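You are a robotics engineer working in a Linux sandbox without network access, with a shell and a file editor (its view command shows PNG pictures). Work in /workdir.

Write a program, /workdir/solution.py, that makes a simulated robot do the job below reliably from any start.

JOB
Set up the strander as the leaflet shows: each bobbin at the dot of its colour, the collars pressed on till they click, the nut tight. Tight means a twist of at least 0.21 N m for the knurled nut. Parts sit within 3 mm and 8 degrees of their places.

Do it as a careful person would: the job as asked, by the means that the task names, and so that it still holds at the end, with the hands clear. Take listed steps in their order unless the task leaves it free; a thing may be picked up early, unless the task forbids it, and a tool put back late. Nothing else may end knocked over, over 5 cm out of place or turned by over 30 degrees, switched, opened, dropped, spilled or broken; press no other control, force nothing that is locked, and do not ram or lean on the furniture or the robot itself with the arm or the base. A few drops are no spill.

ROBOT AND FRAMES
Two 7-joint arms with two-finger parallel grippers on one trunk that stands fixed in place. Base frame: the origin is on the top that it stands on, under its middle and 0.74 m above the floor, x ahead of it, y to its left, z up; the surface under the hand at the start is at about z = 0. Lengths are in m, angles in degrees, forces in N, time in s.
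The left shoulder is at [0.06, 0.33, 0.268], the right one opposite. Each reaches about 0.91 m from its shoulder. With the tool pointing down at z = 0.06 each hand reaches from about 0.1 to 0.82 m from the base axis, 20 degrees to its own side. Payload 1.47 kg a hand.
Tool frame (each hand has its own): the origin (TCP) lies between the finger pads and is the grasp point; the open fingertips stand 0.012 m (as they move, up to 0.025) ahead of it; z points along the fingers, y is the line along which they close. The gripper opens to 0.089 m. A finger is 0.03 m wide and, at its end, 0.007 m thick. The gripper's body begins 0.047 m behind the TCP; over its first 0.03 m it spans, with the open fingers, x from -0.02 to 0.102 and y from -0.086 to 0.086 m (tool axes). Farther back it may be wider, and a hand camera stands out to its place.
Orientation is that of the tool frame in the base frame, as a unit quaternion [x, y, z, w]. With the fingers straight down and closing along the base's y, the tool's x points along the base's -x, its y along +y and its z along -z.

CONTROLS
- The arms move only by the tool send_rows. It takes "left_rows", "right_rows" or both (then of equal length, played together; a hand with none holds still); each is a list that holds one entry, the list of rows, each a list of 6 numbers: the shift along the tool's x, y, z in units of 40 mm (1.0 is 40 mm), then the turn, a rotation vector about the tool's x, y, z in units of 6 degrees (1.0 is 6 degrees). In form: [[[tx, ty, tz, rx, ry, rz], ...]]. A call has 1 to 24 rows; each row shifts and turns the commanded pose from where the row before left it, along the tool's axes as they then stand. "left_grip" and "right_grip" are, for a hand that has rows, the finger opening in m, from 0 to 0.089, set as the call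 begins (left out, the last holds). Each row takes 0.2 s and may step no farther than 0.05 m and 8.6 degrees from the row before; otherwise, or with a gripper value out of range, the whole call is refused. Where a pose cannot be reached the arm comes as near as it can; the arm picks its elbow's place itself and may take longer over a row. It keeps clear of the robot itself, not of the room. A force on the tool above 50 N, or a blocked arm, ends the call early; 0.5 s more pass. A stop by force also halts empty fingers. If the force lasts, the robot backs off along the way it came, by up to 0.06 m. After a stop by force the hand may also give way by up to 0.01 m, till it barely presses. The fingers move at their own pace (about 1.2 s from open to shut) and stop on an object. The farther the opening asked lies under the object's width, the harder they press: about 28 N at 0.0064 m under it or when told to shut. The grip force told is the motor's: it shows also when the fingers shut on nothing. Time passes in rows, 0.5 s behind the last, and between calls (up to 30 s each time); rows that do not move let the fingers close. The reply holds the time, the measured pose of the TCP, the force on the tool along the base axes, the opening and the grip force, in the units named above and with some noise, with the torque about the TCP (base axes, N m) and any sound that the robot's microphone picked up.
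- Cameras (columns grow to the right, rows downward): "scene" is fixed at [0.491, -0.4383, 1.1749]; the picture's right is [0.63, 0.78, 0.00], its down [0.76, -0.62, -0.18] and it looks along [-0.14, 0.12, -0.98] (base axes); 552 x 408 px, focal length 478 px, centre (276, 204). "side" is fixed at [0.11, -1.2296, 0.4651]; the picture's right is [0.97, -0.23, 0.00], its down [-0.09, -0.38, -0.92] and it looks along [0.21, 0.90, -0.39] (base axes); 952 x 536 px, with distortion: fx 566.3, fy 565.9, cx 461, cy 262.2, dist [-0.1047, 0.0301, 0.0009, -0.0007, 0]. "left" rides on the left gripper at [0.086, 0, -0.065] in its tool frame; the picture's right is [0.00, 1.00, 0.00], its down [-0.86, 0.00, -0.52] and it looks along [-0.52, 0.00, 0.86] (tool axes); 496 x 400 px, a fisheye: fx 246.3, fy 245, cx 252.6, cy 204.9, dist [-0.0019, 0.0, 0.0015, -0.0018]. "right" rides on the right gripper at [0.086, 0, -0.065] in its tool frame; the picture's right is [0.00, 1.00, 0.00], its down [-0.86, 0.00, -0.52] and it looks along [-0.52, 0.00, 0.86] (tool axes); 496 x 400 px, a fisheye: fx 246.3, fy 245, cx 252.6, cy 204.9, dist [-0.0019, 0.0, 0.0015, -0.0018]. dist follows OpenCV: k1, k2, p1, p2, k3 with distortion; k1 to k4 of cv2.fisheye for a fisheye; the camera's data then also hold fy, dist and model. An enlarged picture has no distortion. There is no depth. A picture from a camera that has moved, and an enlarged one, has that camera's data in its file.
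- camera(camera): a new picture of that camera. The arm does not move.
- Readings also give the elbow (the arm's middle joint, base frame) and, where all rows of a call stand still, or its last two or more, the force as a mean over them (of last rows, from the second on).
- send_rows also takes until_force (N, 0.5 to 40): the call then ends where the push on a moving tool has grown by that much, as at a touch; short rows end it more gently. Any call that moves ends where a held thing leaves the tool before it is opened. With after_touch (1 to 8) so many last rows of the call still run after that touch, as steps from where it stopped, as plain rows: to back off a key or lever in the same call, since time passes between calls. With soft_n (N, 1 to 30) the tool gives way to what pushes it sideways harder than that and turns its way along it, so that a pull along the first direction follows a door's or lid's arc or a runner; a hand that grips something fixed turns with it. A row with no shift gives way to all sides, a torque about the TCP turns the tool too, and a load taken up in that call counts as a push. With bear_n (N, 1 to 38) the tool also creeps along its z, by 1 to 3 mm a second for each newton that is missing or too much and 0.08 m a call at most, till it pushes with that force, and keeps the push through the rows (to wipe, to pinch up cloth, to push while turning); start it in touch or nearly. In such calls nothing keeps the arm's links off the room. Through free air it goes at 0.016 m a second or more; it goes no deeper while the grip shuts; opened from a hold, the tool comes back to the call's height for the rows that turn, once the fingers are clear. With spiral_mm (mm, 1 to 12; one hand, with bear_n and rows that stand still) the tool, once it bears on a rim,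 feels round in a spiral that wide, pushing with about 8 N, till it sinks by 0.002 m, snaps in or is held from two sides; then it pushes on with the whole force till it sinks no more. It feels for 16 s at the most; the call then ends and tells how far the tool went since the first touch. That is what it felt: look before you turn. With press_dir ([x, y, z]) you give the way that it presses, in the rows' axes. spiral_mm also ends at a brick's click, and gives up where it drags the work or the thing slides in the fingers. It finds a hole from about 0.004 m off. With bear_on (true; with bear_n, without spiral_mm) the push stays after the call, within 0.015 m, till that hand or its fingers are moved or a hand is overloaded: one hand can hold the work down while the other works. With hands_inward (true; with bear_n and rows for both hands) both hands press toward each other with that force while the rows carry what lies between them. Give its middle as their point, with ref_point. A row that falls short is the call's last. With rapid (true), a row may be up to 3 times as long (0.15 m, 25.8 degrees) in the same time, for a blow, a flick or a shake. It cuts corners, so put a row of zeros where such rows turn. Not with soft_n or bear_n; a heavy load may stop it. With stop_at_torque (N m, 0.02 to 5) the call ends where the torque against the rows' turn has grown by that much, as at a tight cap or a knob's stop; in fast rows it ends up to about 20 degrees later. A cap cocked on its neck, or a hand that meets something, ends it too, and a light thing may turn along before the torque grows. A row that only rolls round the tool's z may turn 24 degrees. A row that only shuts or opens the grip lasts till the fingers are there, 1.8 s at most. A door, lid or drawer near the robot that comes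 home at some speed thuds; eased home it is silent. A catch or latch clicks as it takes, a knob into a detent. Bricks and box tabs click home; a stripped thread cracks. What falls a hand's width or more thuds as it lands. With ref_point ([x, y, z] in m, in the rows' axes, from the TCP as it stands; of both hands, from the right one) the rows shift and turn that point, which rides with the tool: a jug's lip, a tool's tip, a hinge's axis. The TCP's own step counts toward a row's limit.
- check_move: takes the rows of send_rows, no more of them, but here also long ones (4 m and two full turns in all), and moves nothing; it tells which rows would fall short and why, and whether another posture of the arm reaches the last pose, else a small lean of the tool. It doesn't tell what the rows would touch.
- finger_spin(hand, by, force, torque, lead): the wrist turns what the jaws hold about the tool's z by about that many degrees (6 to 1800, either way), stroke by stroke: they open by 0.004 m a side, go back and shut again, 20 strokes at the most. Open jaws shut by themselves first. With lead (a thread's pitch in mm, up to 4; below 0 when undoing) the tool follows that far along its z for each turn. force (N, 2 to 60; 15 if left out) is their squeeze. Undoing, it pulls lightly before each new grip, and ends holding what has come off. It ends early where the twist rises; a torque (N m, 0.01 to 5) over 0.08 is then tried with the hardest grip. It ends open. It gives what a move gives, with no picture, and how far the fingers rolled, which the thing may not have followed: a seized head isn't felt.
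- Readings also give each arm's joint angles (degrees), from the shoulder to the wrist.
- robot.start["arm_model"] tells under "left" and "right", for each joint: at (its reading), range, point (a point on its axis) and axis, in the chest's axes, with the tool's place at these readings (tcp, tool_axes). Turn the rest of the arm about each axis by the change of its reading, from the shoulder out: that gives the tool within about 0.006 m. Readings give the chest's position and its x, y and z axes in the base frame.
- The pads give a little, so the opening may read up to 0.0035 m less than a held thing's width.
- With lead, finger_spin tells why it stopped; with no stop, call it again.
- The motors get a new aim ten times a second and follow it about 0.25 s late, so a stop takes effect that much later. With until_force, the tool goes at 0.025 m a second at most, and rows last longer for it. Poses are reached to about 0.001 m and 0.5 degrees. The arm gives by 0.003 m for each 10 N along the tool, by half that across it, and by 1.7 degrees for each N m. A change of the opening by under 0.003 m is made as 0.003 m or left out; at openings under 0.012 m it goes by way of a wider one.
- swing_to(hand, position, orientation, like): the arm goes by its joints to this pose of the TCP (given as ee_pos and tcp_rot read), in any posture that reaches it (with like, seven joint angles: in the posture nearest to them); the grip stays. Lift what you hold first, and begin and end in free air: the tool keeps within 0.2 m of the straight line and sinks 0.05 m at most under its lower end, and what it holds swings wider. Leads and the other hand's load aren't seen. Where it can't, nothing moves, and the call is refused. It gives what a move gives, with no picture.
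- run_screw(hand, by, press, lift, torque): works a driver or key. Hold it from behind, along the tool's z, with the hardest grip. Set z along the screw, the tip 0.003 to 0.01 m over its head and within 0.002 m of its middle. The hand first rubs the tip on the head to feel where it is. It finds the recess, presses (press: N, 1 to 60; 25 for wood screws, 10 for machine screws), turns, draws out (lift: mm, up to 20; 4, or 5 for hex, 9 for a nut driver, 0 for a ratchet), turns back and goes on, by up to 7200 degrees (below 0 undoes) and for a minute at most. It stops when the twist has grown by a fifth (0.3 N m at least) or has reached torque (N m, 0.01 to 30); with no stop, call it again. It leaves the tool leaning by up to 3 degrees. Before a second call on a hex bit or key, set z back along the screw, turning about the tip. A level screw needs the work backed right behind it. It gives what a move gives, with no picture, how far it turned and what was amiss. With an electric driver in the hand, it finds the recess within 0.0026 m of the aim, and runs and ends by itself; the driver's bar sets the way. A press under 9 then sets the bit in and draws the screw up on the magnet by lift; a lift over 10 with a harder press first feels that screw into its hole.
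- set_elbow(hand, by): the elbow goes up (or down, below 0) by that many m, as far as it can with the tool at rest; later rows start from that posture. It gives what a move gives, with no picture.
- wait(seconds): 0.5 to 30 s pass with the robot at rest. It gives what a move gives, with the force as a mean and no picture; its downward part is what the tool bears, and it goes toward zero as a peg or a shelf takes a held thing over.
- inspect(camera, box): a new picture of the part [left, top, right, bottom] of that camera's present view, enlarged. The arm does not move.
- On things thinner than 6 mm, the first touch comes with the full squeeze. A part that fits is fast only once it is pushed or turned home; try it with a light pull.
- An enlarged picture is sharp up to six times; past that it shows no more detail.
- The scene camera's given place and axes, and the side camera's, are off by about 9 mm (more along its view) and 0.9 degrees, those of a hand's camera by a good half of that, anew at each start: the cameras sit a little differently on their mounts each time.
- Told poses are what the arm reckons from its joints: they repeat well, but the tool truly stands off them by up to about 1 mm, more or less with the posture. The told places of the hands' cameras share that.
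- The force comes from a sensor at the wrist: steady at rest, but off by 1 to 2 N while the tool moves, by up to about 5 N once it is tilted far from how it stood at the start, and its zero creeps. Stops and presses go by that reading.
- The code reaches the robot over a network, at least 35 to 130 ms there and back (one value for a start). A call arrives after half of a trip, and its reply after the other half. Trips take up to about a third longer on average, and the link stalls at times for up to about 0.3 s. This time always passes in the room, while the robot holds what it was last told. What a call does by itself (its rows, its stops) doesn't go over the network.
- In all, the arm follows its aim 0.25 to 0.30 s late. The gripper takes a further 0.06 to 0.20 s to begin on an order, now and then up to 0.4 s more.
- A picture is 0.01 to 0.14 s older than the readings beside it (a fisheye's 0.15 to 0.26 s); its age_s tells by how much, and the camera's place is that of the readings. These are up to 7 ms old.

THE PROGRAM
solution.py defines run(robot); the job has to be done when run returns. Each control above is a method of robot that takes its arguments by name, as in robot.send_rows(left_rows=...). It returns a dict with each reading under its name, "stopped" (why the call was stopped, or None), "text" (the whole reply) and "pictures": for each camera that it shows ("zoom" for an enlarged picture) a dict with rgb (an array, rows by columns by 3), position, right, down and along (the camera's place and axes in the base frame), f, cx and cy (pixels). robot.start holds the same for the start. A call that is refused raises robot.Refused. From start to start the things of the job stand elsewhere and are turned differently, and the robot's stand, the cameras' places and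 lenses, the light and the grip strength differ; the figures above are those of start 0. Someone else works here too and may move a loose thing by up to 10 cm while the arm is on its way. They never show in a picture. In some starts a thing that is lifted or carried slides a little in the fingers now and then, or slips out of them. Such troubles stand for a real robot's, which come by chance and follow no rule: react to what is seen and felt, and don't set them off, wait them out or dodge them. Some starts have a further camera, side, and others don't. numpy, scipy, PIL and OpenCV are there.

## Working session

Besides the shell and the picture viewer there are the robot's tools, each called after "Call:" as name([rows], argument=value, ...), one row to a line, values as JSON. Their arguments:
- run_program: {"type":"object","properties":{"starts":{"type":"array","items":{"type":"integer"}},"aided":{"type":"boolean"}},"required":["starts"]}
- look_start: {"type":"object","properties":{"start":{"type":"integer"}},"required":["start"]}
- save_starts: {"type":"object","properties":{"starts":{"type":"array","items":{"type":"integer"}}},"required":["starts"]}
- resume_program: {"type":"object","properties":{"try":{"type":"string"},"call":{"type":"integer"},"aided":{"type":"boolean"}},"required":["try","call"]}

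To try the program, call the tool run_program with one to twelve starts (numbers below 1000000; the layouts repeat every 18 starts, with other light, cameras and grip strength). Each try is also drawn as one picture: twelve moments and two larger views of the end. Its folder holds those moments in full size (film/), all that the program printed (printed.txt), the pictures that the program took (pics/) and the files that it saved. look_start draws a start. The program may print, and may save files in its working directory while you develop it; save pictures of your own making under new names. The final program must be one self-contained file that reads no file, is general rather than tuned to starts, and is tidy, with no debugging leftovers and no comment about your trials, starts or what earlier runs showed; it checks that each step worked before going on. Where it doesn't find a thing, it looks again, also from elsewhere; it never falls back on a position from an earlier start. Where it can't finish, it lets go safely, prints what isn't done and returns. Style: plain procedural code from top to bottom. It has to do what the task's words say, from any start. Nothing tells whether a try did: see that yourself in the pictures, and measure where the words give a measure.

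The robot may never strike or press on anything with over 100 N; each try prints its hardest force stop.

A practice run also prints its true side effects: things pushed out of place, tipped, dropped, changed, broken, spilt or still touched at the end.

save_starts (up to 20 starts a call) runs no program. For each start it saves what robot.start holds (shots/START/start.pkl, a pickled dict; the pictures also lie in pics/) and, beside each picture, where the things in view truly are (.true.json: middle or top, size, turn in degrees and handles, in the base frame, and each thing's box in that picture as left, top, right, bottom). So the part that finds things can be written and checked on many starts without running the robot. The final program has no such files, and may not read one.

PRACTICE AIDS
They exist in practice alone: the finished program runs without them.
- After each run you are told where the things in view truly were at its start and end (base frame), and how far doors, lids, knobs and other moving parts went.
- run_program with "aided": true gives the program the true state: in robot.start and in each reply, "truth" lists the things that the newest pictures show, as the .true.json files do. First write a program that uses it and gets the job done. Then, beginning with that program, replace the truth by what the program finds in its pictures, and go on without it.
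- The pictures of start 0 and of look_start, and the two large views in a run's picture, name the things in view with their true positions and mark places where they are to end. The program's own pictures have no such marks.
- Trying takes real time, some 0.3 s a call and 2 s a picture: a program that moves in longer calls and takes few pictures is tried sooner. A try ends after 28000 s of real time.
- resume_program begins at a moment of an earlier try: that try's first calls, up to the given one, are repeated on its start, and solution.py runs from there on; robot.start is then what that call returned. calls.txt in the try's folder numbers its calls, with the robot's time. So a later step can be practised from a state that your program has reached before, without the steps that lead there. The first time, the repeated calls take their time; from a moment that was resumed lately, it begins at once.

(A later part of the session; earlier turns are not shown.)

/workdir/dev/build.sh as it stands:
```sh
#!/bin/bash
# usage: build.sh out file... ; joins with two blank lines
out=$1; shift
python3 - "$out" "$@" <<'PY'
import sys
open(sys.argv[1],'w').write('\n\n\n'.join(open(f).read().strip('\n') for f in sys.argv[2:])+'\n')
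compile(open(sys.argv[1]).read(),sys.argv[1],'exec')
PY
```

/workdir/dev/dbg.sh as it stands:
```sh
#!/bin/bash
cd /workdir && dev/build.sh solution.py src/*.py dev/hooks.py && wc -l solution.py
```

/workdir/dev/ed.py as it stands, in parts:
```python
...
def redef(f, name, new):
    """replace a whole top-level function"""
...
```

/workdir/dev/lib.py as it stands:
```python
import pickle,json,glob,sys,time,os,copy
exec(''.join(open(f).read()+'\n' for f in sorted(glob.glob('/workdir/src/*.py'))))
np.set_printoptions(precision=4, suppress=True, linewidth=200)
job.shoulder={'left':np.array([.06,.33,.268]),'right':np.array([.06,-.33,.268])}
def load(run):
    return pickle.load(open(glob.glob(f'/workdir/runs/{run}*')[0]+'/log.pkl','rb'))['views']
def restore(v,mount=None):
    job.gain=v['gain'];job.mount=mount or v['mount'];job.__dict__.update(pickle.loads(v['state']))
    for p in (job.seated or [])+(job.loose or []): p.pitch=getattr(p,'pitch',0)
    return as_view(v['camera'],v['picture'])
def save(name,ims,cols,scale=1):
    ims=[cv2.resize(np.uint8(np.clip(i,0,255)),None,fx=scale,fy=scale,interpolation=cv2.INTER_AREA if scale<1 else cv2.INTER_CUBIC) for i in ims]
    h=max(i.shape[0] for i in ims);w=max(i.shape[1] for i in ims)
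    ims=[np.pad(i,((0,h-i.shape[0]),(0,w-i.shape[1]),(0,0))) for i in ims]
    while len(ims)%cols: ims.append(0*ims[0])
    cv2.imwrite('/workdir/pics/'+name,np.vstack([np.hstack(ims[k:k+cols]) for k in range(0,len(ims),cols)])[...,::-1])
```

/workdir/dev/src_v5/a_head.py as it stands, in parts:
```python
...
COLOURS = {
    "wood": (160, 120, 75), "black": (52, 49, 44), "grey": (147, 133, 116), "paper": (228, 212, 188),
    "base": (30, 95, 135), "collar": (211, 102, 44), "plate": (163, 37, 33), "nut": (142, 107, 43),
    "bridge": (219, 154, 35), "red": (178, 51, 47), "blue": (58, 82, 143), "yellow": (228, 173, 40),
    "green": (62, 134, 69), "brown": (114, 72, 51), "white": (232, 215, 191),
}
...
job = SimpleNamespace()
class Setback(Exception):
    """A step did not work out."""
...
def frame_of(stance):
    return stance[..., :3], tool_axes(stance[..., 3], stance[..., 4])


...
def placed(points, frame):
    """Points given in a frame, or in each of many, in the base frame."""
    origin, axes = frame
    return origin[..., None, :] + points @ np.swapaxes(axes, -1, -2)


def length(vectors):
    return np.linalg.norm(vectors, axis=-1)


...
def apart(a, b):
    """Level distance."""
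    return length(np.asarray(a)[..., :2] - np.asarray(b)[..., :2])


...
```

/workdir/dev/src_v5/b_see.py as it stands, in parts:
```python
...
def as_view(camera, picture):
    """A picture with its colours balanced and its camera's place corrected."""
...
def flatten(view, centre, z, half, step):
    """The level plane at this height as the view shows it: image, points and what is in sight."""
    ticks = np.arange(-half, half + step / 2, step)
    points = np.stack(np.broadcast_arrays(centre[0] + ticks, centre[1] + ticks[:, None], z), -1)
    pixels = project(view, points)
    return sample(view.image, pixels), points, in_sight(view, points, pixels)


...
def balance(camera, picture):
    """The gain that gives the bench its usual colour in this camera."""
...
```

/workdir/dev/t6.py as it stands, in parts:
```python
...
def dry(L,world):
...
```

```bash
cd /workdir && cat dev/t1.py dev/t14.py; cat > dev/t16.py <<'E'
exec(open('/workdir/dev/lib.py').read())
job.gain={};job.mount={}
def balance2(camera, picture):
    image, _, seen = flatten(as_view(camera, picture), (0.3, picture["position"][1] / 2), 0.0, 0.4, 0.008)
    colours = image[seen & (image.max(-1) > 40)]
    hues = -np.diff(np.log(colours + 1))
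    warm, warmest = np.percentile(hues.sum(1), (75, 92))
    wood = (hues.sum(1) >= warm) & (hues.sum(1) <= warmest)
    for _ in range(3):
        wood = length(hues - np.median(hues[wood], 0)) < 0.11
    return np.float32(COLOURS["wood"] / np.median(colours[wood], 0)), wood.mean(), wood.sum()
R=[]
for s in sorted(int(x) for x in os.listdir('shots')):
    st=pickle.load(open(f'shots/{s}/start.pkl','rb'))
    for cam in ('scene','left','right'):
        p=st['pictures'][cam]
        try: a=balance(cam,p)
        except Setback: a=np.zeros(3)+1e-3
        b,share,n=balance2(cam,p)
        R.append((s,cam,a,b,share))
        if np.abs(np.log(a/b)-np.log(a/b).mean()).max()>0.012 or abs(np.log(a/b).mean())>0.05 or share<0.3: print(s,s%18,cam,a,b,round(share,2),n)
B=np.array([r[3] for r in R]); L=np.log(B)
print('R/G',np.percentile(L[:,0]-L[:,1],[0,5,50,95,100]),'G/B',np.percentile(L[:,1]-L[:,2],[0,5,50,95,100]),'G',np.percentile(B[:,1],[0,5,50,95,100]))
E
python3 dev/t16.py | tail -50
```

```text
exec(open('/workdir/dev/lib.py').read())
LAY=pickle.load(open('dev/lay.pkl','rb'));ref=pickle.load(open('dev/str.pkl','rb'))
_peaks=peaks;SC={}
def peaks(score,points,least,spacing):
    for p in _peaks(score,points,least,spacing):
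        SC['last'].append(float(score[(points==p).all(-1)][0]));yield p
stat={};lines=[];crops=[]
for n in sorted(int(d[6:]) for d in glob.glob('shots/*')):
    d=f'shots/{n}';s=pickle.load(open(d+'/start.pkl','rb'))
    job.gain={};job.mount={};job.seated=[];job.bench=0
    cams=('scene',)+HANDS
    job.gain={c:balance(c,s['pictures'][c]) for c in cams}
    V=[as_view(c,s['pictures'][c]) for c in cams]
    F=[strander_in(v) for v in V];sc,c,yaw=max(F,key=lambda f:f[0]);job.strander=SimpleNamespace(centre=c,yaw=yaw)
    ok=find_leaflet(V)
    for v in V: note_bench(v)
    w=(wall_body()[0][0]-c[:2])@level(job.wall_yaw)[:2]
    T=LAY[n%18];msg=''
    for v in V[1:]:
        SC['last']=[];found,ws=parts_in(v,v.position,0.45)
        for p,sc_ in zip(found,SC['last']):
            m=[apart(t['centre'],p.foot) for t in T if t['name'].split()[-1]==p.kind and (not p.colour or t['name'].startswith(p.colour))]
            stat.setdefault((p.colour or p.kind,min(m)<0.03),[]).append(sc_)
            if min(m)>0.03: msg+=f' FALSE {name_of(p)} {sc_:.2f}';crops.append(flatten(v,p.foot,KINDS[p.kind].height,.05,.001)[0])
        for t in T:
            p=new_part(t['name'].split()[-1],np.array(t['centre'])*(1,1,0),t['yaw'])
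            if ws(p) and not any(f.kind==p.kind and apart(f.foot,p.foot)<0.03 for f in found): msg+=f" MISS {t['name'][:12]} {apart(p.foot,v.position):.2f}";crops.append(flatten(v,p.foot,KINDS[p.kind].height,.05,.001)[0])
    lines.append(f"{n}:w{w:.2f}{msg}")
print(' | '.join(l for l in lines if ' ' in l))
for k,v in sorted(stat.items()): print(k,len(v),np.percentile(v,[0,10,50,100]).round(2))
save('m.png',crops,12)
exec(open('/workdir/dev/lib.py').read())
# colour-blob scores for each kind in overview pictures
ims=[]
for run in sys.argv[1:]:
    for i,v in enumerate(load(run)):
        if 'take_picture' in v['by'] and v['truth'] and any(t.get('tilt',0)>45 for t in v['truth']):
            view=restore(v); job.wall=block(np.array([5.,5,0]),0,(0,1),(0,1),2)
            for t in v['truth']:
                if 45<t.get('tilt',0)<135:
                    kind=[k for k in KINDS if k in t['name']][0]; col=t['name'].split()[0] if kind=='bobbin' else None
                    c=np.array(t['centre'])
                    if not in_sight(view,c,project(view,c)): continue
                    job.loose=[p for p in job.loose if p.pitch==0 and apart(p.foot,c)>0.02] if job.loose and hasattr(job.loose[0],'pitch') else []
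                    up,_=parts_in(view,c,0.33); job.loose+=up
                    S=strays_in(view,c,new_part(kind,c,0,col))
                    print(run[4:],i,kind,'dist %.2f'%apart(c,view.position),'upright there:',[p.kind for p in up if apart(p.foot,c)<0.02],[(((s.foot-c)[:2]*1000).round().astype(int).tolist(),float(s.foot[2])) for s in S][:5],len(S))
1 1 right [1.247  1.1637 1.0238] [1.2485 1.1592 0.9969] 0.61 2853
13 13 right [1.3376 1.2139 1.0833] [1.3414 1.2129 1.0619] 0.67 2939
15 15 left [1.2209 1.2361 1.1199] [1.2561 1.2628 1.1241] 0.57 4011
15 15 right [1.29   1.2582 1.1042] [1.2747 1.235  1.0568] 0.35 1981
29 11 right [1.3418 1.3076 1.2817] [1.3431 1.3051 1.2556] 0.66 2754
33 15 left [1.1946 1.1808 1.1321] [1.2033 1.1845 1.104 ] 0.52 2883
37 1 right [1.0738 1.054  0.9891] [1.0765 1.0535 0.9719] 0.56 3019
51 15 left [1.2237 1.1903 1.0576] [1.2399 1.1974 1.0408] 0.54 3368
51 15 right [1.2022 1.1377 0.9822] [1.2022 1.1318 0.9561] 0.4 2571
112 4 left [1.5872 1.6982 1.6091] [1.3963 1.1057 0.9485] 0.63 4556
1000 10 left [1.9694 1.7615 1.6603] [1.8813 1.6    1.3317] 0.61 3924
2013 15 left [1.1856 1.1518 1.0488] [1.2177 1.1719 1.0486] 0.55 3470
2017 1 right [1.1169 1.0611 0.9657] [1.1201 1.0602 0.9439] 0.64 2687
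2029 13 right [1.3058 1.2144 1.0914] [1.3095 1.211  1.0652] 0.57 3067
2035 1 left [1.4779 1.4212 1.3265] [1.2954 1.0528 0.8839] 0.67 3589
2049 15 right [1.336  1.2449 1.0939] [1.3548 1.2563 1.0852] 0.53 3768
2051 17 left [1.3135 1.1544 1.0649] [1.2822 1.1079 1.0064] 0.7 4285
2065 13 right [0.9756 0.9567 0.9238] [0.9756 0.9524 0.9043] 0.64 2916
2067 15 left [1.2858 1.3209 1.2899] [1.3812 1.4149 1.3681] 0.53 3121
2067 15 right [1.4307 1.4544 1.387 ] [1.5302 1.5693 1.5235] 0.42 2561
2081 11 right [1.1771 1.0542 0.9376] [1.1636 1.0347 0.897 ] 0.63 2975
2085 15 scene [1.5131 1.4234 1.3144] [1.5128 1.4179 1.2866] 0.55 5000
2085 15 left [1.5038 1.3976 1.2834] [1.5161 1.3977 1.2422] 0.54 3371
2089 1 right [1.2715 1.1913 1.1461] [1.2749 1.1872 1.1162] 0.65 2848
2092 4 right [1.604  1.4118 1.2498] [1.596  1.3877 1.2024] 0.6 3515
R/G [-0.1163 -0.0293  0.0348  0.0991  0.2333] G/B [-0.1184 -0.0055  0.0651  0.1521  0.1958] G [0.8059 1.0372 1.2696 1.5522 1.7466]
```

```bash
cd /workdir && cat > dev/e1.py <<'E'
exec(open('dev/ed.py').read())
redef('src/b_see.py','balance','''def balance(camera, picture):
    """The gain that gives the bench, the warmest of the large surfaces, its usual colour in this camera."""
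    image, _, seen = flatten(as_view(camera, picture), (0.3, picture["position"][1] / 2), 0.0, 0.4, 0.008)
    colours = image[seen & (image.max(-1) > 40)]
    if len(colours) < 500:
        raise Setback(f"the {camera} camera does not see the bench")
    hues = -np.diff(np.log(colours + 1))
    wood = np.argsort(-hues.sum(1))[len(hues) // 12:len(hues) // 4]
    for _ in range(2):
        wood = length(hues - np.median(hues[wood], 0)) < 0.14
    return np.float32(COLOURS["wood"] / np.median(colours[wood], 0))
''')
E
cat dev/ed.py; python3 dev/e1.py; sed -e 's/^for n in sorted(int(d\[6:\]) for d in glob.glob(.shots\/\*.)):/for n in sorted(int(d[6:]) for d in glob.glob("shots\/*"))[int(sys.argv[1])::2]:/' -e "s/save('m.png'/save('m%s.png'%sys.argv[1]/" -e "s/T=LAY\[n%18\];msg=''/T=LAY[n%18];msg='' if ok and sc>0.17 else f' (score {sc:.2f} leaflet {ok})'/" dev/t1.py > dev/t17.py; export OMP_NUM_THREADS=1; (time python3 dev/t17.py 0 > /tmp/a0.txt 2>&1) 2>&1 | grep real & python3 dev/t17.py 1 > /tmp/a1.txt 2>&1; wait; cat /tmp/a0.txt /tmp/a1.txt | cut -c1-2500
```

```text
def sub(f, a, b):
    f = '/workdir/src/' + f
    s = open(f).read()
    assert s.count(a) == 1, (f, a[:60], s.count(a))
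    open(f, 'w').write(s.replace(a, b))
def redef(f, name, new):
    """replace a whole top-level function"""
    import re
    f = '/workdir/src/' + f
    s = open(f).read()
    m = re.search(r'^def %s\(.*?(?=\n\n\n|\n*\Z)' % name, s, re.S | re.M)
    assert m, name
    s = s[:m.start()] + new.strip('\n') + s[m.end():]
    open(f, 'w').write(s.replace('\n\n\n\n\n\n', '\n\n\n'))
real	3m22.711s
2:w0.45 MISS locking coll 0.40 | 22:w0.44 MISS locking coll 0.29 | 36:w0.44 MISS closing die 0.44 MISS closing die 0.44 | 1000:w0.45 MISS green core b 0.29 MISS white core b 0.12 | 2026:w0.43 FALSE die 0.44 | 2038:w0.43 MISS locking coll 0.25 | 2050:w0.44 FALSE die 0.50 | 2080:w0.44 MISS white core b 0.42 MISS die bridge 0.12
('blue', np.True_) 67 [0.56 0.77 0.91 0.97]
('bridge', np.True_) 71 [0.76 1.   1.   1.  ]
('brown', np.True_) 57 [0.57 0.82 0.93 0.97]
('collar', np.True_) 658 [0.4  0.66 0.89 0.96]
('die', np.False_) 2 [0.44 0.44 0.47 0.5 ]
('die', np.True_) 69 [0.41 0.55 0.77 0.88]
('green', np.True_) 68 [0.63 0.79 0.87 0.94]
('nut', np.True_) 87 [0.4  0.53 0.76 0.89]
('plate', np.True_) 111 [0.49 0.68 0.75 0.82]
('red', np.True_) 107 [0.6  0.79 0.89 0.95]
('white', np.True_) 99 [0.57 0.67 0.87 0.96]
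('yellow', np.True_) 76 [0.62 0.83 0.9  0.96]
19:w0.45 MISS locking coll 0.43 | 31:w0.46 MISS locking coll 0.46 MISS locking coll 0.40 | 37:w0.42 MISS locking coll 0.43 | 112:w0.45 MISS blue core bo 0.09 MISS yellow core  0.07 MISS green core b 0.31 MISS brown core b 0.21 MISS white core b 0.18 MISS locking coll 0.35 MISS locking coll 0.39 MISS locking coll 0.41 FALSE brown bobbin 0.60 | 2025:w0.46 MISS locking coll 0.45 | 2035:w0.44 MISS yellow core  0.07 MISS green core b 0.18 MISS white core b 0.07 MISS locking coll 0.45 | 2053:w0.45 MISS white core b 0.42 | 2065:w0.44 MISS locking coll 0.46 | 2083:w0.44 MISS locking coll 0.46 | 2099:w0.45 MISS locking coll 0.40
('blue', np.True_) 61 [0.6  0.77 0.9  0.96]
('bridge', np.True_) 78 [0.76 1.   1.   1.  ]
('brown', np.False_) 1 [0.6 0.6 0.6 0.6]
('brown', np.True_) 44 [0.58 0.87 0.94 0.98]
('collar', np.True_) 576 [0.41 0.63 0.87 0.97]
('die', np.True_) 74 [0.53 0.66 0.83 0.92]
('green', np.True_) 58 [0.72 0.75 0.89 0.94]
('nut', np.True_) 60 [0.51 0.62 0.75 0.9 ]
('plate', np.True_) 91 [0.48 0.66 0.73 0.8 ]
('red', np.True_) 100 [0.59 0.75 0.87 0.95]
('white', np.True_) 74 [0.56 0.79 0.86 0.96]
('yellow', np.True_) 73 [0.69 0.79 0.91 0.97]Traceback (most recent call last):
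  File "/workdir/dev/e1.py", line 2, in <module>
    redef('src/b_see.py','balance','''def balance(camera, picture):
    ~~~~~^^^^^^^^^^^^^^^^^^^^^^^^^^^^^^^^^^^^^^^^^^^^^^^^^^^^^^^^^^
        """The gain that gives the bench, the warmest of the large surfaces, its usual colour in this camera."""
        ^^^^^^^^^^^^^^^^^^^^^^^^^^^^^^^^^^^^^^^^^^^^^^^^^^^^^^^^^^^^^^^^^^^^^^^^^^^^^^^^^^^^^^^^^^^^^^^^^^^^^^^^
    ...<8 lines>...
        return np.float32(COLOURS["wood"] / np.median(colours[wood], 0))
        ^^^^^^^^^^^^^^^^^^^^^^^^^^^^^^^^^^^^^^^^^^^^^^^^^^^^^^^^^^^^^^^^
    ''')
    ^^^^
  File "<string>", line 10, in redef
FileNotFoundError: [Errno 2] No such file or directory: '/workdir/src/src/b_see.py'
```

```bash
cd /workdir && sed -i "s#'src/b_see.py'#'b_see.py'#" dev/e1.py && python3 dev/e1.py; export OMP_NUM_THREADS=1; python3 dev/t17.py 0 > /tmp/a0.txt 2>&1 & python3 dev/t17.py 1 > /tmp/a1.txt 2>&1; wait; cat /tmp/a0.txt /tmp/a1.txt | cut -c1-2500
```

```text
2:w0.45 MISS locking coll 0.40 | 22:w0.44 MISS locking coll 0.29 | 36:w0.44 MISS closing die 0.44 MISS closing die 0.44 | 2026:w0.43 FALSE die 0.43 | 2050:w0.44 FALSE die 0.48 | 2080:w0.44 MISS white core b 0.42 MISS die bridge 0.12
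('blue', np.True_) 67 [0.55 0.75 0.91 0.97]
('bridge', np.True_) 71 [0.76 1.   1.   1.  ]
('brown', np.True_) 58 [0.57 0.82 0.92 0.97]
('collar', np.True_) 658 [0.4  0.66 0.89 0.96]
('die', np.False_) 2 [0.43 0.44 0.45 0.48]
('die', np.True_) 69 [0.41 0.54 0.76 0.87]
('green', np.True_) 69 [0.62 0.77 0.87 0.94]
('nut', np.True_) 88 [0.4  0.52 0.76 0.88]
('plate', np.True_) 111 [0.49 0.69 0.75 0.82]
('red', np.True_) 108 [0.6  0.79 0.89 0.95]
('white', np.True_) 101 [0.57 0.67 0.87 0.96]
('yellow', np.True_) 76 [0.6  0.83 0.9  0.96]
19:w0.45 MISS locking coll 0.43 | 31:w0.46 MISS locking coll 0.46 MISS locking coll 0.40 | 37:w0.43 MISS locking coll 0.43 | 112:w0.47 FALSE brown bobbin 0.60 | 2025:w0.46 MISS locking coll 0.45 | 2053:w0.45 MISS white core b 0.42 | 2065:w0.44 MISS locking coll 0.46 | 2083:w0.44 MISS locking coll 0.46 | 2099:w0.45 MISS locking coll 0.40
('blue', np.True_) 63 [0.61 0.76 0.9  0.96]
('bridge', np.True_) 80 [0.75 1.   1.   1.  ]
('brown', np.False_) 1 [0.6 0.6 0.6 0.6]
('brown', np.True_) 45 [0.59 0.87 0.94 0.98]
('collar', np.True_) 580 [0.41 0.63 0.87 0.97]
('die', np.True_) 76 [0.52 0.64 0.79 0.92]
('green', np.True_) 60 [0.68 0.76 0.88 0.94]
('nut', np.True_) 60 [0.52 0.62 0.75 0.89]
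('plate', np.True_) 91 [0.48 0.66 0.73 0.8 ]
('red', np.True_) 100 [0.59 0.76 0.88 0.95]
('white', np.True_) 76 [0.56 0.78 0.85 0.94]
('yellow', np.True_) 75 [0.68 0.78 0.91 0.97]
```

View /workdir/runs/026_start115/film.png

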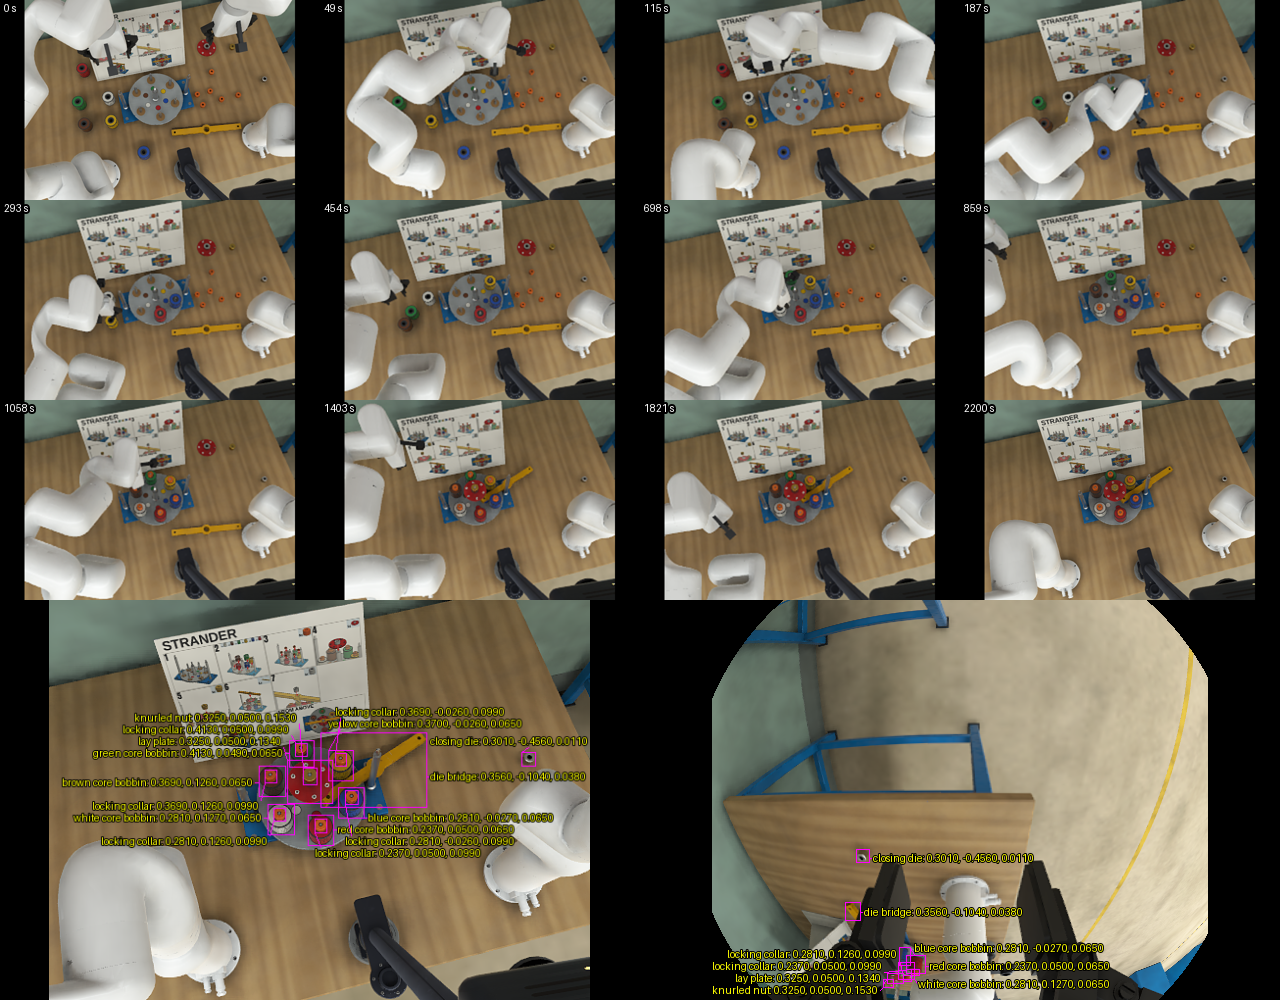

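```bash
cd /workdir && ls runs/026_start115/pics/*.png | sed 's/.*\///' | sort -n | awk -F_ '$1>880 && $1<1130' | tr '\n' ' '; ls runs/026_start115/film; tail -n +985 runs/026_start115/calls.txt | head -3;  awk '$2>1290 && $2<1360' runs/026_start115/calls.txt | tr '\n' ';'
```

```text
890_zoom.png 903_zoom.png 909_right.png 916_zoom.png 929_zoom.png 940_zoom.png 956_zoom.png 962_right.png 968_zoom.png 980_zoom.png 989_right.png 995_zoom.png 1011_left.png 1017_left.png 1022_left.png 1028_left.png 1035_left.png 1040_left.png 1053_right.png 1066_left.png 1076_right.png 1089_left.png 1099_right.png 1110_left.png 1115_left.png 1125_right.png 00_0s.png
01_49s.png
02_115s.png
03_187s.png
04_293s.png
05_454s.png
06_698s.png
07_859s.png
08_1058s.png
09_1403s.png
10_1821s.png
11_2200s.png
985 1458.3 s send_rows
986 1458.3 s check_move
987 1461.5 s send_rows
891 1295.7 s finger_spin;892 1331.8 s finger_spin;893 1332.9 s send_rows;894 1333.9 s wait;895 1334.0 s inspect;896 1334.4 s check_move;897 1337.8 s send_rows;898 1338.7 s set_elbow;899 1339.5 s send_rows;900 1340.5 s wait;901 1340.6 s camera;902 1342.2 s send_rows;903 1342.3 s check_move;904 1343.2 s send_rows;905 1344.4 s send_rows;906 1345.5 s wait;907 1345.5 s inspect;908 1346.4 s send_rows;909 1347.2 s send_rows;910 1347.2 s check_move;911 1350.6 s send_rows;912 1352.5 s send_rows;913 1354.2 s send_rows;914 1354.3 s check_move;915 1356.5 s send_rows;
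```

```bash
cd /workdir && awk '$1>=907 && $1<=965' runs/026_start115/calls.txt | tr '\n' ';'; python3 -c "
from PIL import Image
fs=['909_right','916_zoom','929_zoom','940_zoom','956_zoom','962_right','968_zoom','980_zoom']
ims=[Image.open('runs/026_start115/pics/%s.png'%f).convert('RGB').resize((400,400)) for f in fs]
W=Image.new('RGB',(1600,800))
for i,im in enumerate(ims): W.paste(im,(400*(i%4),400*(i//4)))
W.save('pics/m.png')"
```

```text
907 1345.5 s inspect;908 1346.4 s send_rows;909 1347.2 s send_rows;910 1347.2 s check_move;911 1350.6 s send_rows;912 1352.5 s send_rows;913 1354.2 s send_rows;914 1354.3 s check_move;915 1356.5 s send_rows;916 1361.1 s send_rows;917 1361.8 s send_rows;918 1362.9 s wait;919 1362.9 s inspect;920 1364.3 s check_move;921 1366.5 s send_rows;922 1368.3 s send_rows;923 1368.4 s check_move;924 1369.2 s send_rows;925 1370.1 s send_rows;926 1370.9 s send_rows;927 1371.9 s wait;928 1372.0 s camera;929 1372.4 s check_move;930 1373.2 s send_rows;931 1375.5 s send_rows;932 1376.3 s send_rows;933 1377.3 s wait;934 1377.4 s inspect;935 1377.7 s check_move;936 1381.3 s send_rows;937 1384.8 s send_rows;938 1388.4 s send_rows;939 1389.3 s set_elbow;940 1392.7 s send_rows;941 1393.9 s set_elbow;942 1394.6 s send_rows;943 1395.4 s send_rows;944 1395.5 s check_move;945 1399.5 s send_rows;946 1403.2 s send_rows;947 1404.0 s send_rows;948 1405.0 s wait;949 1405.1 s camera;950 1405.5 s check_move;951 1408.8 s send_rows;952 1412.0 s send_rows;953 1412.8 s send_rows;954 1413.8 s wait;955 1413.8 s camera;956 1414.3 s check_move;957 1417.9 s send_rows;958 1418.7 s send_rows;959 1419.7 s wait;960 1419.8 s camera;961 1420.3 s check_move;962 1423.7 s send_rows;963 1427.1 s send_rows;964 1427.8 s send_rows;965 1428.9 s wait;
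```

View /workdir/pics/m.png

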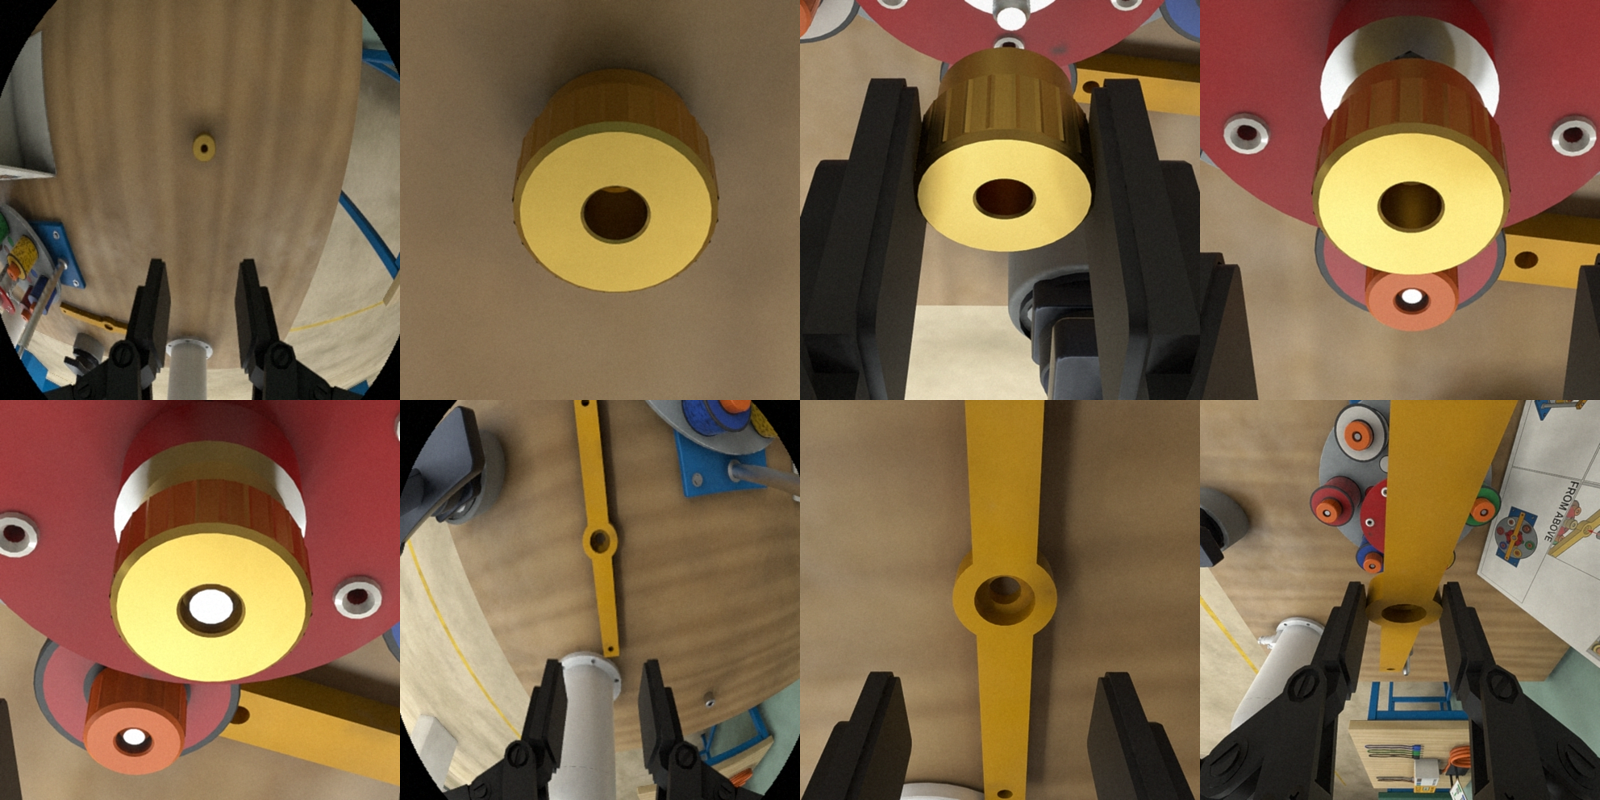

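```bash
cd /workdir && cat dev/t6.py; cat dev/kin.py | head -40; cat runs/026_start123/printed.txt; grep -n "" runs/026_start123/calls.txt | awk '{print $2, $4}' | head -0
```

```text
exec(open('/workdir/dev/lib.py').read())
W=pickle.load(open('dev/worlds.pkl','rb'))
def dry(L,world):
    vars(job).update(copy.deepcopy(world));job.seated=[];[vars(p).update(pitch=0,place=None) for p in job.loose];job.snags=[];job.random=np.random.default_rng(0);t0=time.time()
    global spindles_by_colour
    spindles_by_colour=lambda:dict(zip(BOBBIN_COLOURS,np.random.default_rng(L).permutation(6)))
    msg=''
    for step in seats_by_step():
        while step:
            seat=step.pop(0)
            try:
                for k in range(3):
                    part,hand,costs,goal=plan([p for p in job.loose if name_of(p)==name_of(seat)],seat)
                    if not np.isfinite(costs.min()): raise Setback()
                    g=grips_for(part)[0][costs.argmin()];maps=height_maps(hand)
                    job.loose=[p for p in job.loose if p is not part];maps=height_maps(hand)
                    turns=np.arange(0,360,360/KINDS[part.kind].symmetry);st=np.array([holding(goal,g,t) for t in turns])
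                    c=stance_costs(hand,st,0,wide_open(goal),headroom(goal),maps);a=raised(holding(part,g),headroom(part))
                    job.readings={f'{hand}_joint angles':[0]*6+[wrap(a[3]-bearing(a[:3]-job.shoulder[hand]))*np.sign(job.shoulder[hand][1])]}
                    pts=np.r_[hand_points(KINDS[part.kind].width),(part_points(goal.kind)-g[:3])@tool_axes(g[3],g[4])]
                    for n,i in enumerate(np.argsort(c)[:min(12,np.isfinite(c).sum())]):
                        way=route(hand,a,raised(st[i],headroom(goal)),pts,maps)
                        if way is not None:break
                    else: msg+=f' NOROUTE[{name_of(seat)[:3]} {hand}]';0
                    if abs(g[4])>10 or not (goal is seat) or costs.min()>5: msg+=f" {name_of(seat)[:3]}:{hand[0]}{g[4]:.0f}({costs.min():.0f}){'' if (goal is seat) else '>'}"
                    if (goal is seat): job.seated.append(goal);break
                    job.loose.append(goal)
            except Setback as e:
                msg+=f' FAIL[{name_of(seat)}]';seat.setbacks+=1
                if seat.setbacks<2: step.append(seat)
    print(L,msg,'%.0fs'%(time.time()-t0),flush=True)
if __name__=='__main__':
  for L in (map(int,sys.argv[1:]) if sys.argv[1:] else range(18)): dry(L,W[L])
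exec(open('/workdir/dev/lib.py').read())
import re
S=pickle.load(open('/workdir/shots/0/start.pkl','rb'))
AM={h:{k:np.array(v) for k,v in S['arm_model'][h].items()} for h in HANDS}
CH=np.array(S['chest position'])
def fk(h,q):
    m=AM[h];R=np.eye(3);t=np.zeros(3);P=[];A=[]
    for p,a,d in zip(m['point'],m['axis'],q-m['at']):
        P.append(R@p+t);A.append(R@a)
        r=Rotation.from_rotvec(a/length(a)*d,degrees=True).as_matrix()
        t=t+R@(p-r@p);R=R@r
    return R@m['tcp']+t+CH,R@m['tool_axes'].T,np.array(P)+CH,np.array(A)
def track(h,q,way,w=np.ones(7),k=0.0,pref=None,damp=1e-2):
    out=[];q=np.array(q,float)
    for st in way:
        g,ga=frame_of(st)
        for it in range(8):
            p,R,P,A=fk(h,q)
            e=np.r_[g-p,0.3*Rotation.from_matrix(ga@R.T).as_rotvec()]
            J=np.r_[np.cross(A,p-P).T,0.3*A.T]*w
            Ji=J.T@np.linalg.inv(J@J.T+damp**2*np.eye(6))
            dq=w*(Ji@e)
            if k: dq+=(np.eye(7)-Ji@J)@np.radians(pref-q)*k
            q=q+np.degrees(dq)
        out.append(q.copy())
    return np.array(out)
def calls(run):
    for l in open(glob.glob(f'/workdir/runs/{run}*')[0]+'/trace.txt'):
        m=re.match(r'\s*([\d.]+)\s+(send_|set_e|finge|swing) ([lr]) (\d*).*?\[([^\[\]]*)\] F .* J (\[[^\]]*\])(.*)',l)
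        if m: yield float(m[1]),m[2],{'l':'left','r':'right'}[m[3]],int(m[4] or 0),np.array(m[5].split(),float),np.array(eval(m[6]),float),m[7]
Trying again: the right hand was stopped in row 1 (right hand): the arm was blocked (forearm on something outside); the commanded pose is now the measured one.
Trying again: the right hand was stopped in row 9 (right hand): the arm was blocked (forearm on something outside); the commanded pose is now the measured one.
Trying again: the right hand was stopped in row 5 (right hand): the held thing left the tool; the commanded pose is now the measured one.
The strander is set up.
```

View /workdir/runs/026_start123/film.png

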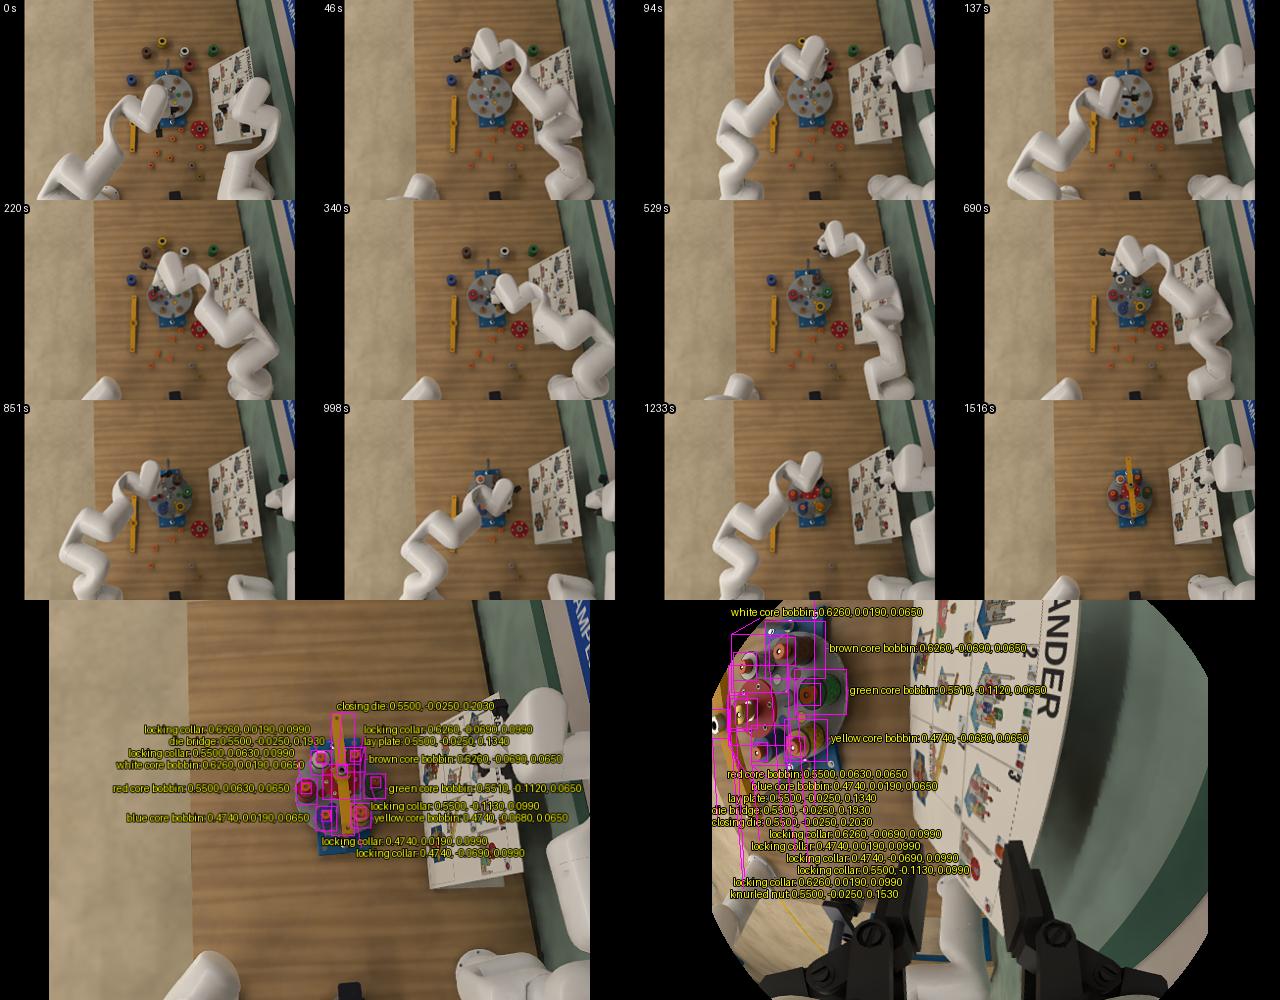

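```bash
cd /workdir && dev/dbg.sh && cat > dev/t18.py <<'E'
__name__='x'
exec(open('/workdir/dev/t6.py').read())
_route=route
def route(hand,a,b,pts,maps):
    way=_route(hand,a,b,pts,maps)
    if way is not None:
        w=np.r_[np.linspace(a,way[0],8),way]
        P=placed(pts,frame_of(w)).reshape(-1,3); d=apart(P,job.shoulder[hand]); hi=P[:,2]>0.17
        if hi.any() and d[hi].min()<0.14: print('   near own shoulder',hand,len(pts),'%.3f at z %.3f'%(d[hi].min(),P[hi][d[hi].argmin(),2]),'top %.2f'%way[:,2].max())
    return way
for L in map(int,sys.argv[1:]): dry(L,W[L])
E
export OMP_NUM_THREADS=1; python3 dev/t18.py 0 2 4 6 8 10 12 14 16 > /tmp/a0.txt 2>&1 & python3 dev/t18.py 1 3 5 7 9 11 13 15 17 > /tmp/a1.txt 2>&1; wait; cat /tmp/a0.txt /tmp/a1.txt | cut -c1-220
```

```text
1786 solution.py
   near own shoulder right 1254 0.137 at z 0.283 top 0.26
   near own shoulder right 1254 0.137 at z 0.272 top 0.20
0  FAIL[collar] FAIL[collar] 7s
   near own shoulder left 1254 0.060 at z 0.188 top 0.26
   near own shoulder right 1254 0.135 at z 0.195 top 0.25
   near own shoulder right 1254 0.046 at z 0.208 top 0.25
2  6s
   near own shoulder left 1254 0.116 at z 0.204 top 0.17
   near own shoulder left 1254 0.096 at z 0.232 top 0.23
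   near own shoulder left 1254 0.126 at z 0.205 top 0.17
   near own shoulder right 1254 0.075 at z 0.177 top 0.25
4  col:l0(15)> 7s
   near own shoulder left 1254 0.137 at z 0.283 top 0.22
   near own shoulder left 1254 0.137 at z 0.272 top 0.25
6  7s
   near own shoulder left 1254 0.019 at z 0.240 top 0.22
   near own shoulder left 1254 0.052 at z 0.187 top 0.22
   near own shoulder right 1338 0.121 at z 0.170 top 0.26
   near own shoulder right 1254 0.136 at z 0.205 top 0.26
8  blu:l-20(6) 7s
   near own shoulder left 1254 0.101 at z 0.206 top 0.22
   near own shoulder left 1254 0.059 at z 0.187 top 0.24
   near own shoulder right 1254 0.139 at z 0.212 top 0.25
10  5s
   near own shoulder right 1254 0.137 at z 0.283 top 0.22
   near own shoulder right 1254 0.094 at z 0.273 top 0.16
   near own shoulder right 1254 0.104 at z 0.203 top 0.26
12  FAIL[collar] FAIL[collar] 5s
   near own shoulder left 1254 0.137 at z 0.223 top 0.26
   near own shoulder left 1254 0.120 at z 0.198 top 0.26
   near own shoulder right 1254 0.117 at z 0.195 top 0.25
   near own shoulder left 1338 0.128 at z 0.196 top 0.25
14  7s
   near own shoulder left 1254 0.093 at z 0.204 top 0.18
   near own shoulder left 1254 0.132 at z 0.315 top 0.26
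   near own shoulder left 1254 0.137 at z 0.272 top 0.25
   near own shoulder left 1254 0.115 at z 0.204 top 0.26
16  7s
   near own shoulder right 1254 0.097 at z 0.257 top 0.17
   near own shoulder right 1254 0.137 at z 0.283 top 0.26
   near own shoulder right 1254 0.137 at z 0.272 top 0.24
   near own shoulder right 1254 0.123 at z 0.194 top 0.17
   near own shoulder right 1254 0.112 at z 0.195 top 0.25
1  col:r-20(6) 6s
   near own shoulder left 1254 0.137 at z 0.283 top 0.22
   near own shoulder left 1254 0.137 at z 0.272 top 0.17
   near own shoulder left 1254 0.132 at z 0.206 top 0.18
   near own shoulder right 1338 0.134 at z 0.242 top 0.25
3  7s
   near own shoulder left 1254 0.121 at z 0.206 top 0.26
   near own shoulder left 1254 0.120 at z 0.206 top 0.17
   near own shoulder right 1254 0.088 at z 0.201 top 0.26
5  blu:l-20(5) bro:l-20(6) bri:r-10(8) die:r-20(7) 7s
   near own shoulder left 1254 0.118 at z 0.223 top 0.26
   near own shoulder left 1254 0.128 at z 0.205 top 0.24
   near own shoulder right 1338 0.071 at z 0.184 top 0.37
7  6s
   near own shoulder left 1254 0.039 at z 0.203 top 0.26
   near own shoulder left 1254 0.099 at z 0.273 top 0.18
   near own shoulder left 1254 0.137 at z 0.283 top 0.26
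   near own shoulder left 1254 0.137 at z 0.272 top 0.25
   near own shoulder left 1254 0.138 at z 0.216 top 0.22
9  6s
   near own shoulder right 1254 0.137 at z 0.283 top 0.18
   near own shoulder right 1254 0.137 at z 0.272 top 0.20
   near own shoulder right 1254 0.139 at z 0.302 top 0.18
   near own shoulder right 1254 0.033 at z 0.178 top 0.25
11  4s
   near own shoulder right 1254 0.137 at z 0.283 top 0.26
   near own shoulder right 1254 0.134 at z 0.272 top 0.17
   near own shoulder right 1254 0.119 at z 0.273 top 0.18
13  FAIL[collar] FAIL[collar] 5s
15  yel:r42(20)> bro:l20(9)> whi:r20(5) 6s
   near own shoulder left 1254 0.019 at z 0.240 top 0.26
17  bro:l-20(7) col:r-20(6) 6s
```

Call:
run_program(starts=[123], aided=true)

```text
start 123: the program ran to its end; ended at 1618 s after 1054 calls; force stops 0; side effects: none; picture: runs/032_start123/film.png
truly, at the start (base frame, m): red core bobbin middle [0.716, -0.147, 0.025], turned -70.0 degrees; blue core bobbin middle [0.657, 0.173, 0.025], turned 144.0 degrees; yellow core bobbin middle [0.866, -0.011, 0.025], turned 127.0 degrees; green core bobbin middle [0.795, -0.289, 0.025], turned 172.0 degrees; brown core bobbin middle [0.812, 0.082, 0.025], turned 78.0 degrees; white core bobbin middle [0.796, -0.128, 0.025], turned 88.0 degrees; lay plate middle [0.365, -0.163, 0.009], turned -180.0 degrees; die bridge middle [0.425, 0.179, 0.008], turned -5.0 degrees; closing die middle [0.185, -0.1, 0.011], turned 0.0 degrees; locking collar middle [0.369, -0.066, 0.008], turned 104.0 degrees; locking collar middle [0.262, 0.066, 0.008], turned 71.0 degrees; locking collar middle [0.202, 0.103, 0.008], turned -106.0 degrees; locking collar middle [0.325, -0.018, 0.008], turned 172.0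 degrees; locking collar middle [0.272, -0.159, 0.008], turned 105.0 degrees; locking collar middle [0.229, 0.004, 0.008], turned -141.0 degrees; knurled nut middle [0.129, -0.134, 0.011], turned 51.0 degrees
truly, at the end (base frame, m): red core bobbin middle [0.55, 0.063, 0.065], turned -25.0 degrees; blue core bobbin middle [0.474, 0.019, 0.065], turned 144.0 degrees; yellow core bobbin middle [0.474, -0.069, 0.065], turned 52.0 degrees; green core bobbin middle [0.55, -0.113, 0.065], turned -68.0 degrees; brown core bobbin middle [0.626, -0.068, 0.065], turned 22.0 degrees; white core bobbin middle [0.626, 0.019, 0.065], turned 73.0 degrees; lay plate middle [0.55, -0.025, 0.134], turned 180.0 degrees; die bridge middle [0.551, -0.025, 0.193], turned 0.0 degrees; closing die middle [0.251, -0.099, 0.011], turned -44.0 degrees; locking collar middle [0.626, -0.069, 0.099], turned 104.0 degrees; locking collar middle [0.626, 0.019, 0.099], turned 86.0 degrees; locking collar middle [0.474, 0.019, 0.099], turned -106.0 degrees; locking collar middle [0.474, -0.069, 0.099], turned 173.0 degrees; locking collar middle [0.55, -0.113, 0.099], turned 136.0 degrees; locking collar middle [0.55, 0.063, 0.099], turned -141.0 degrees; knurled nut middle [0.55, -0.025, 0.153], turned 35.0 degrees
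Trying again: the right hand was stopped in row 1 (right hand): the arm was blocked (forearm on something outside); the commanded pose is now the measured one.
Trying again: the right hand was stopped in row 9 (right hand): the arm was blocked (forearm on something outside); the commanded pose is now the measured one.
Trying again: the brown bobbin is not where it was.
Trying again: the right hand was stopped in row 12 (right hand): the arm was blocked (forearm on something outside); the commanded pose is now the measured one.
Trying again: the right hand was stopped in row 17 (right hand): the held thing left the tool; the commanded pose is now the measured one.
Trying again: the right hand was stopped in row 3 (right hand): the arm was blocked (forearm on something outside); the commanded pose is now the measured one.
Trying again: the right hand was stopped in row 1 (right hand): the arm was blocked (forearm on something outside); the commanded pose is now the measured one.
Trying again: the right hand was stopped in row 1 (right hand): the arm was blocked (forearm on something outside); the commanded pose is now the measured one.
Trying again: the right hand was stopped in row 1 (right hand): the arm was blocked (forearm on something outside); the commanded pose is now the measured one.
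Giving up: the right hand was stopped in row 1 (right hand): the arm was blocked (forearm on something outside); the commanded pose is now the measured one. Not done: die.
real 1408 s, robot 1618 s
```

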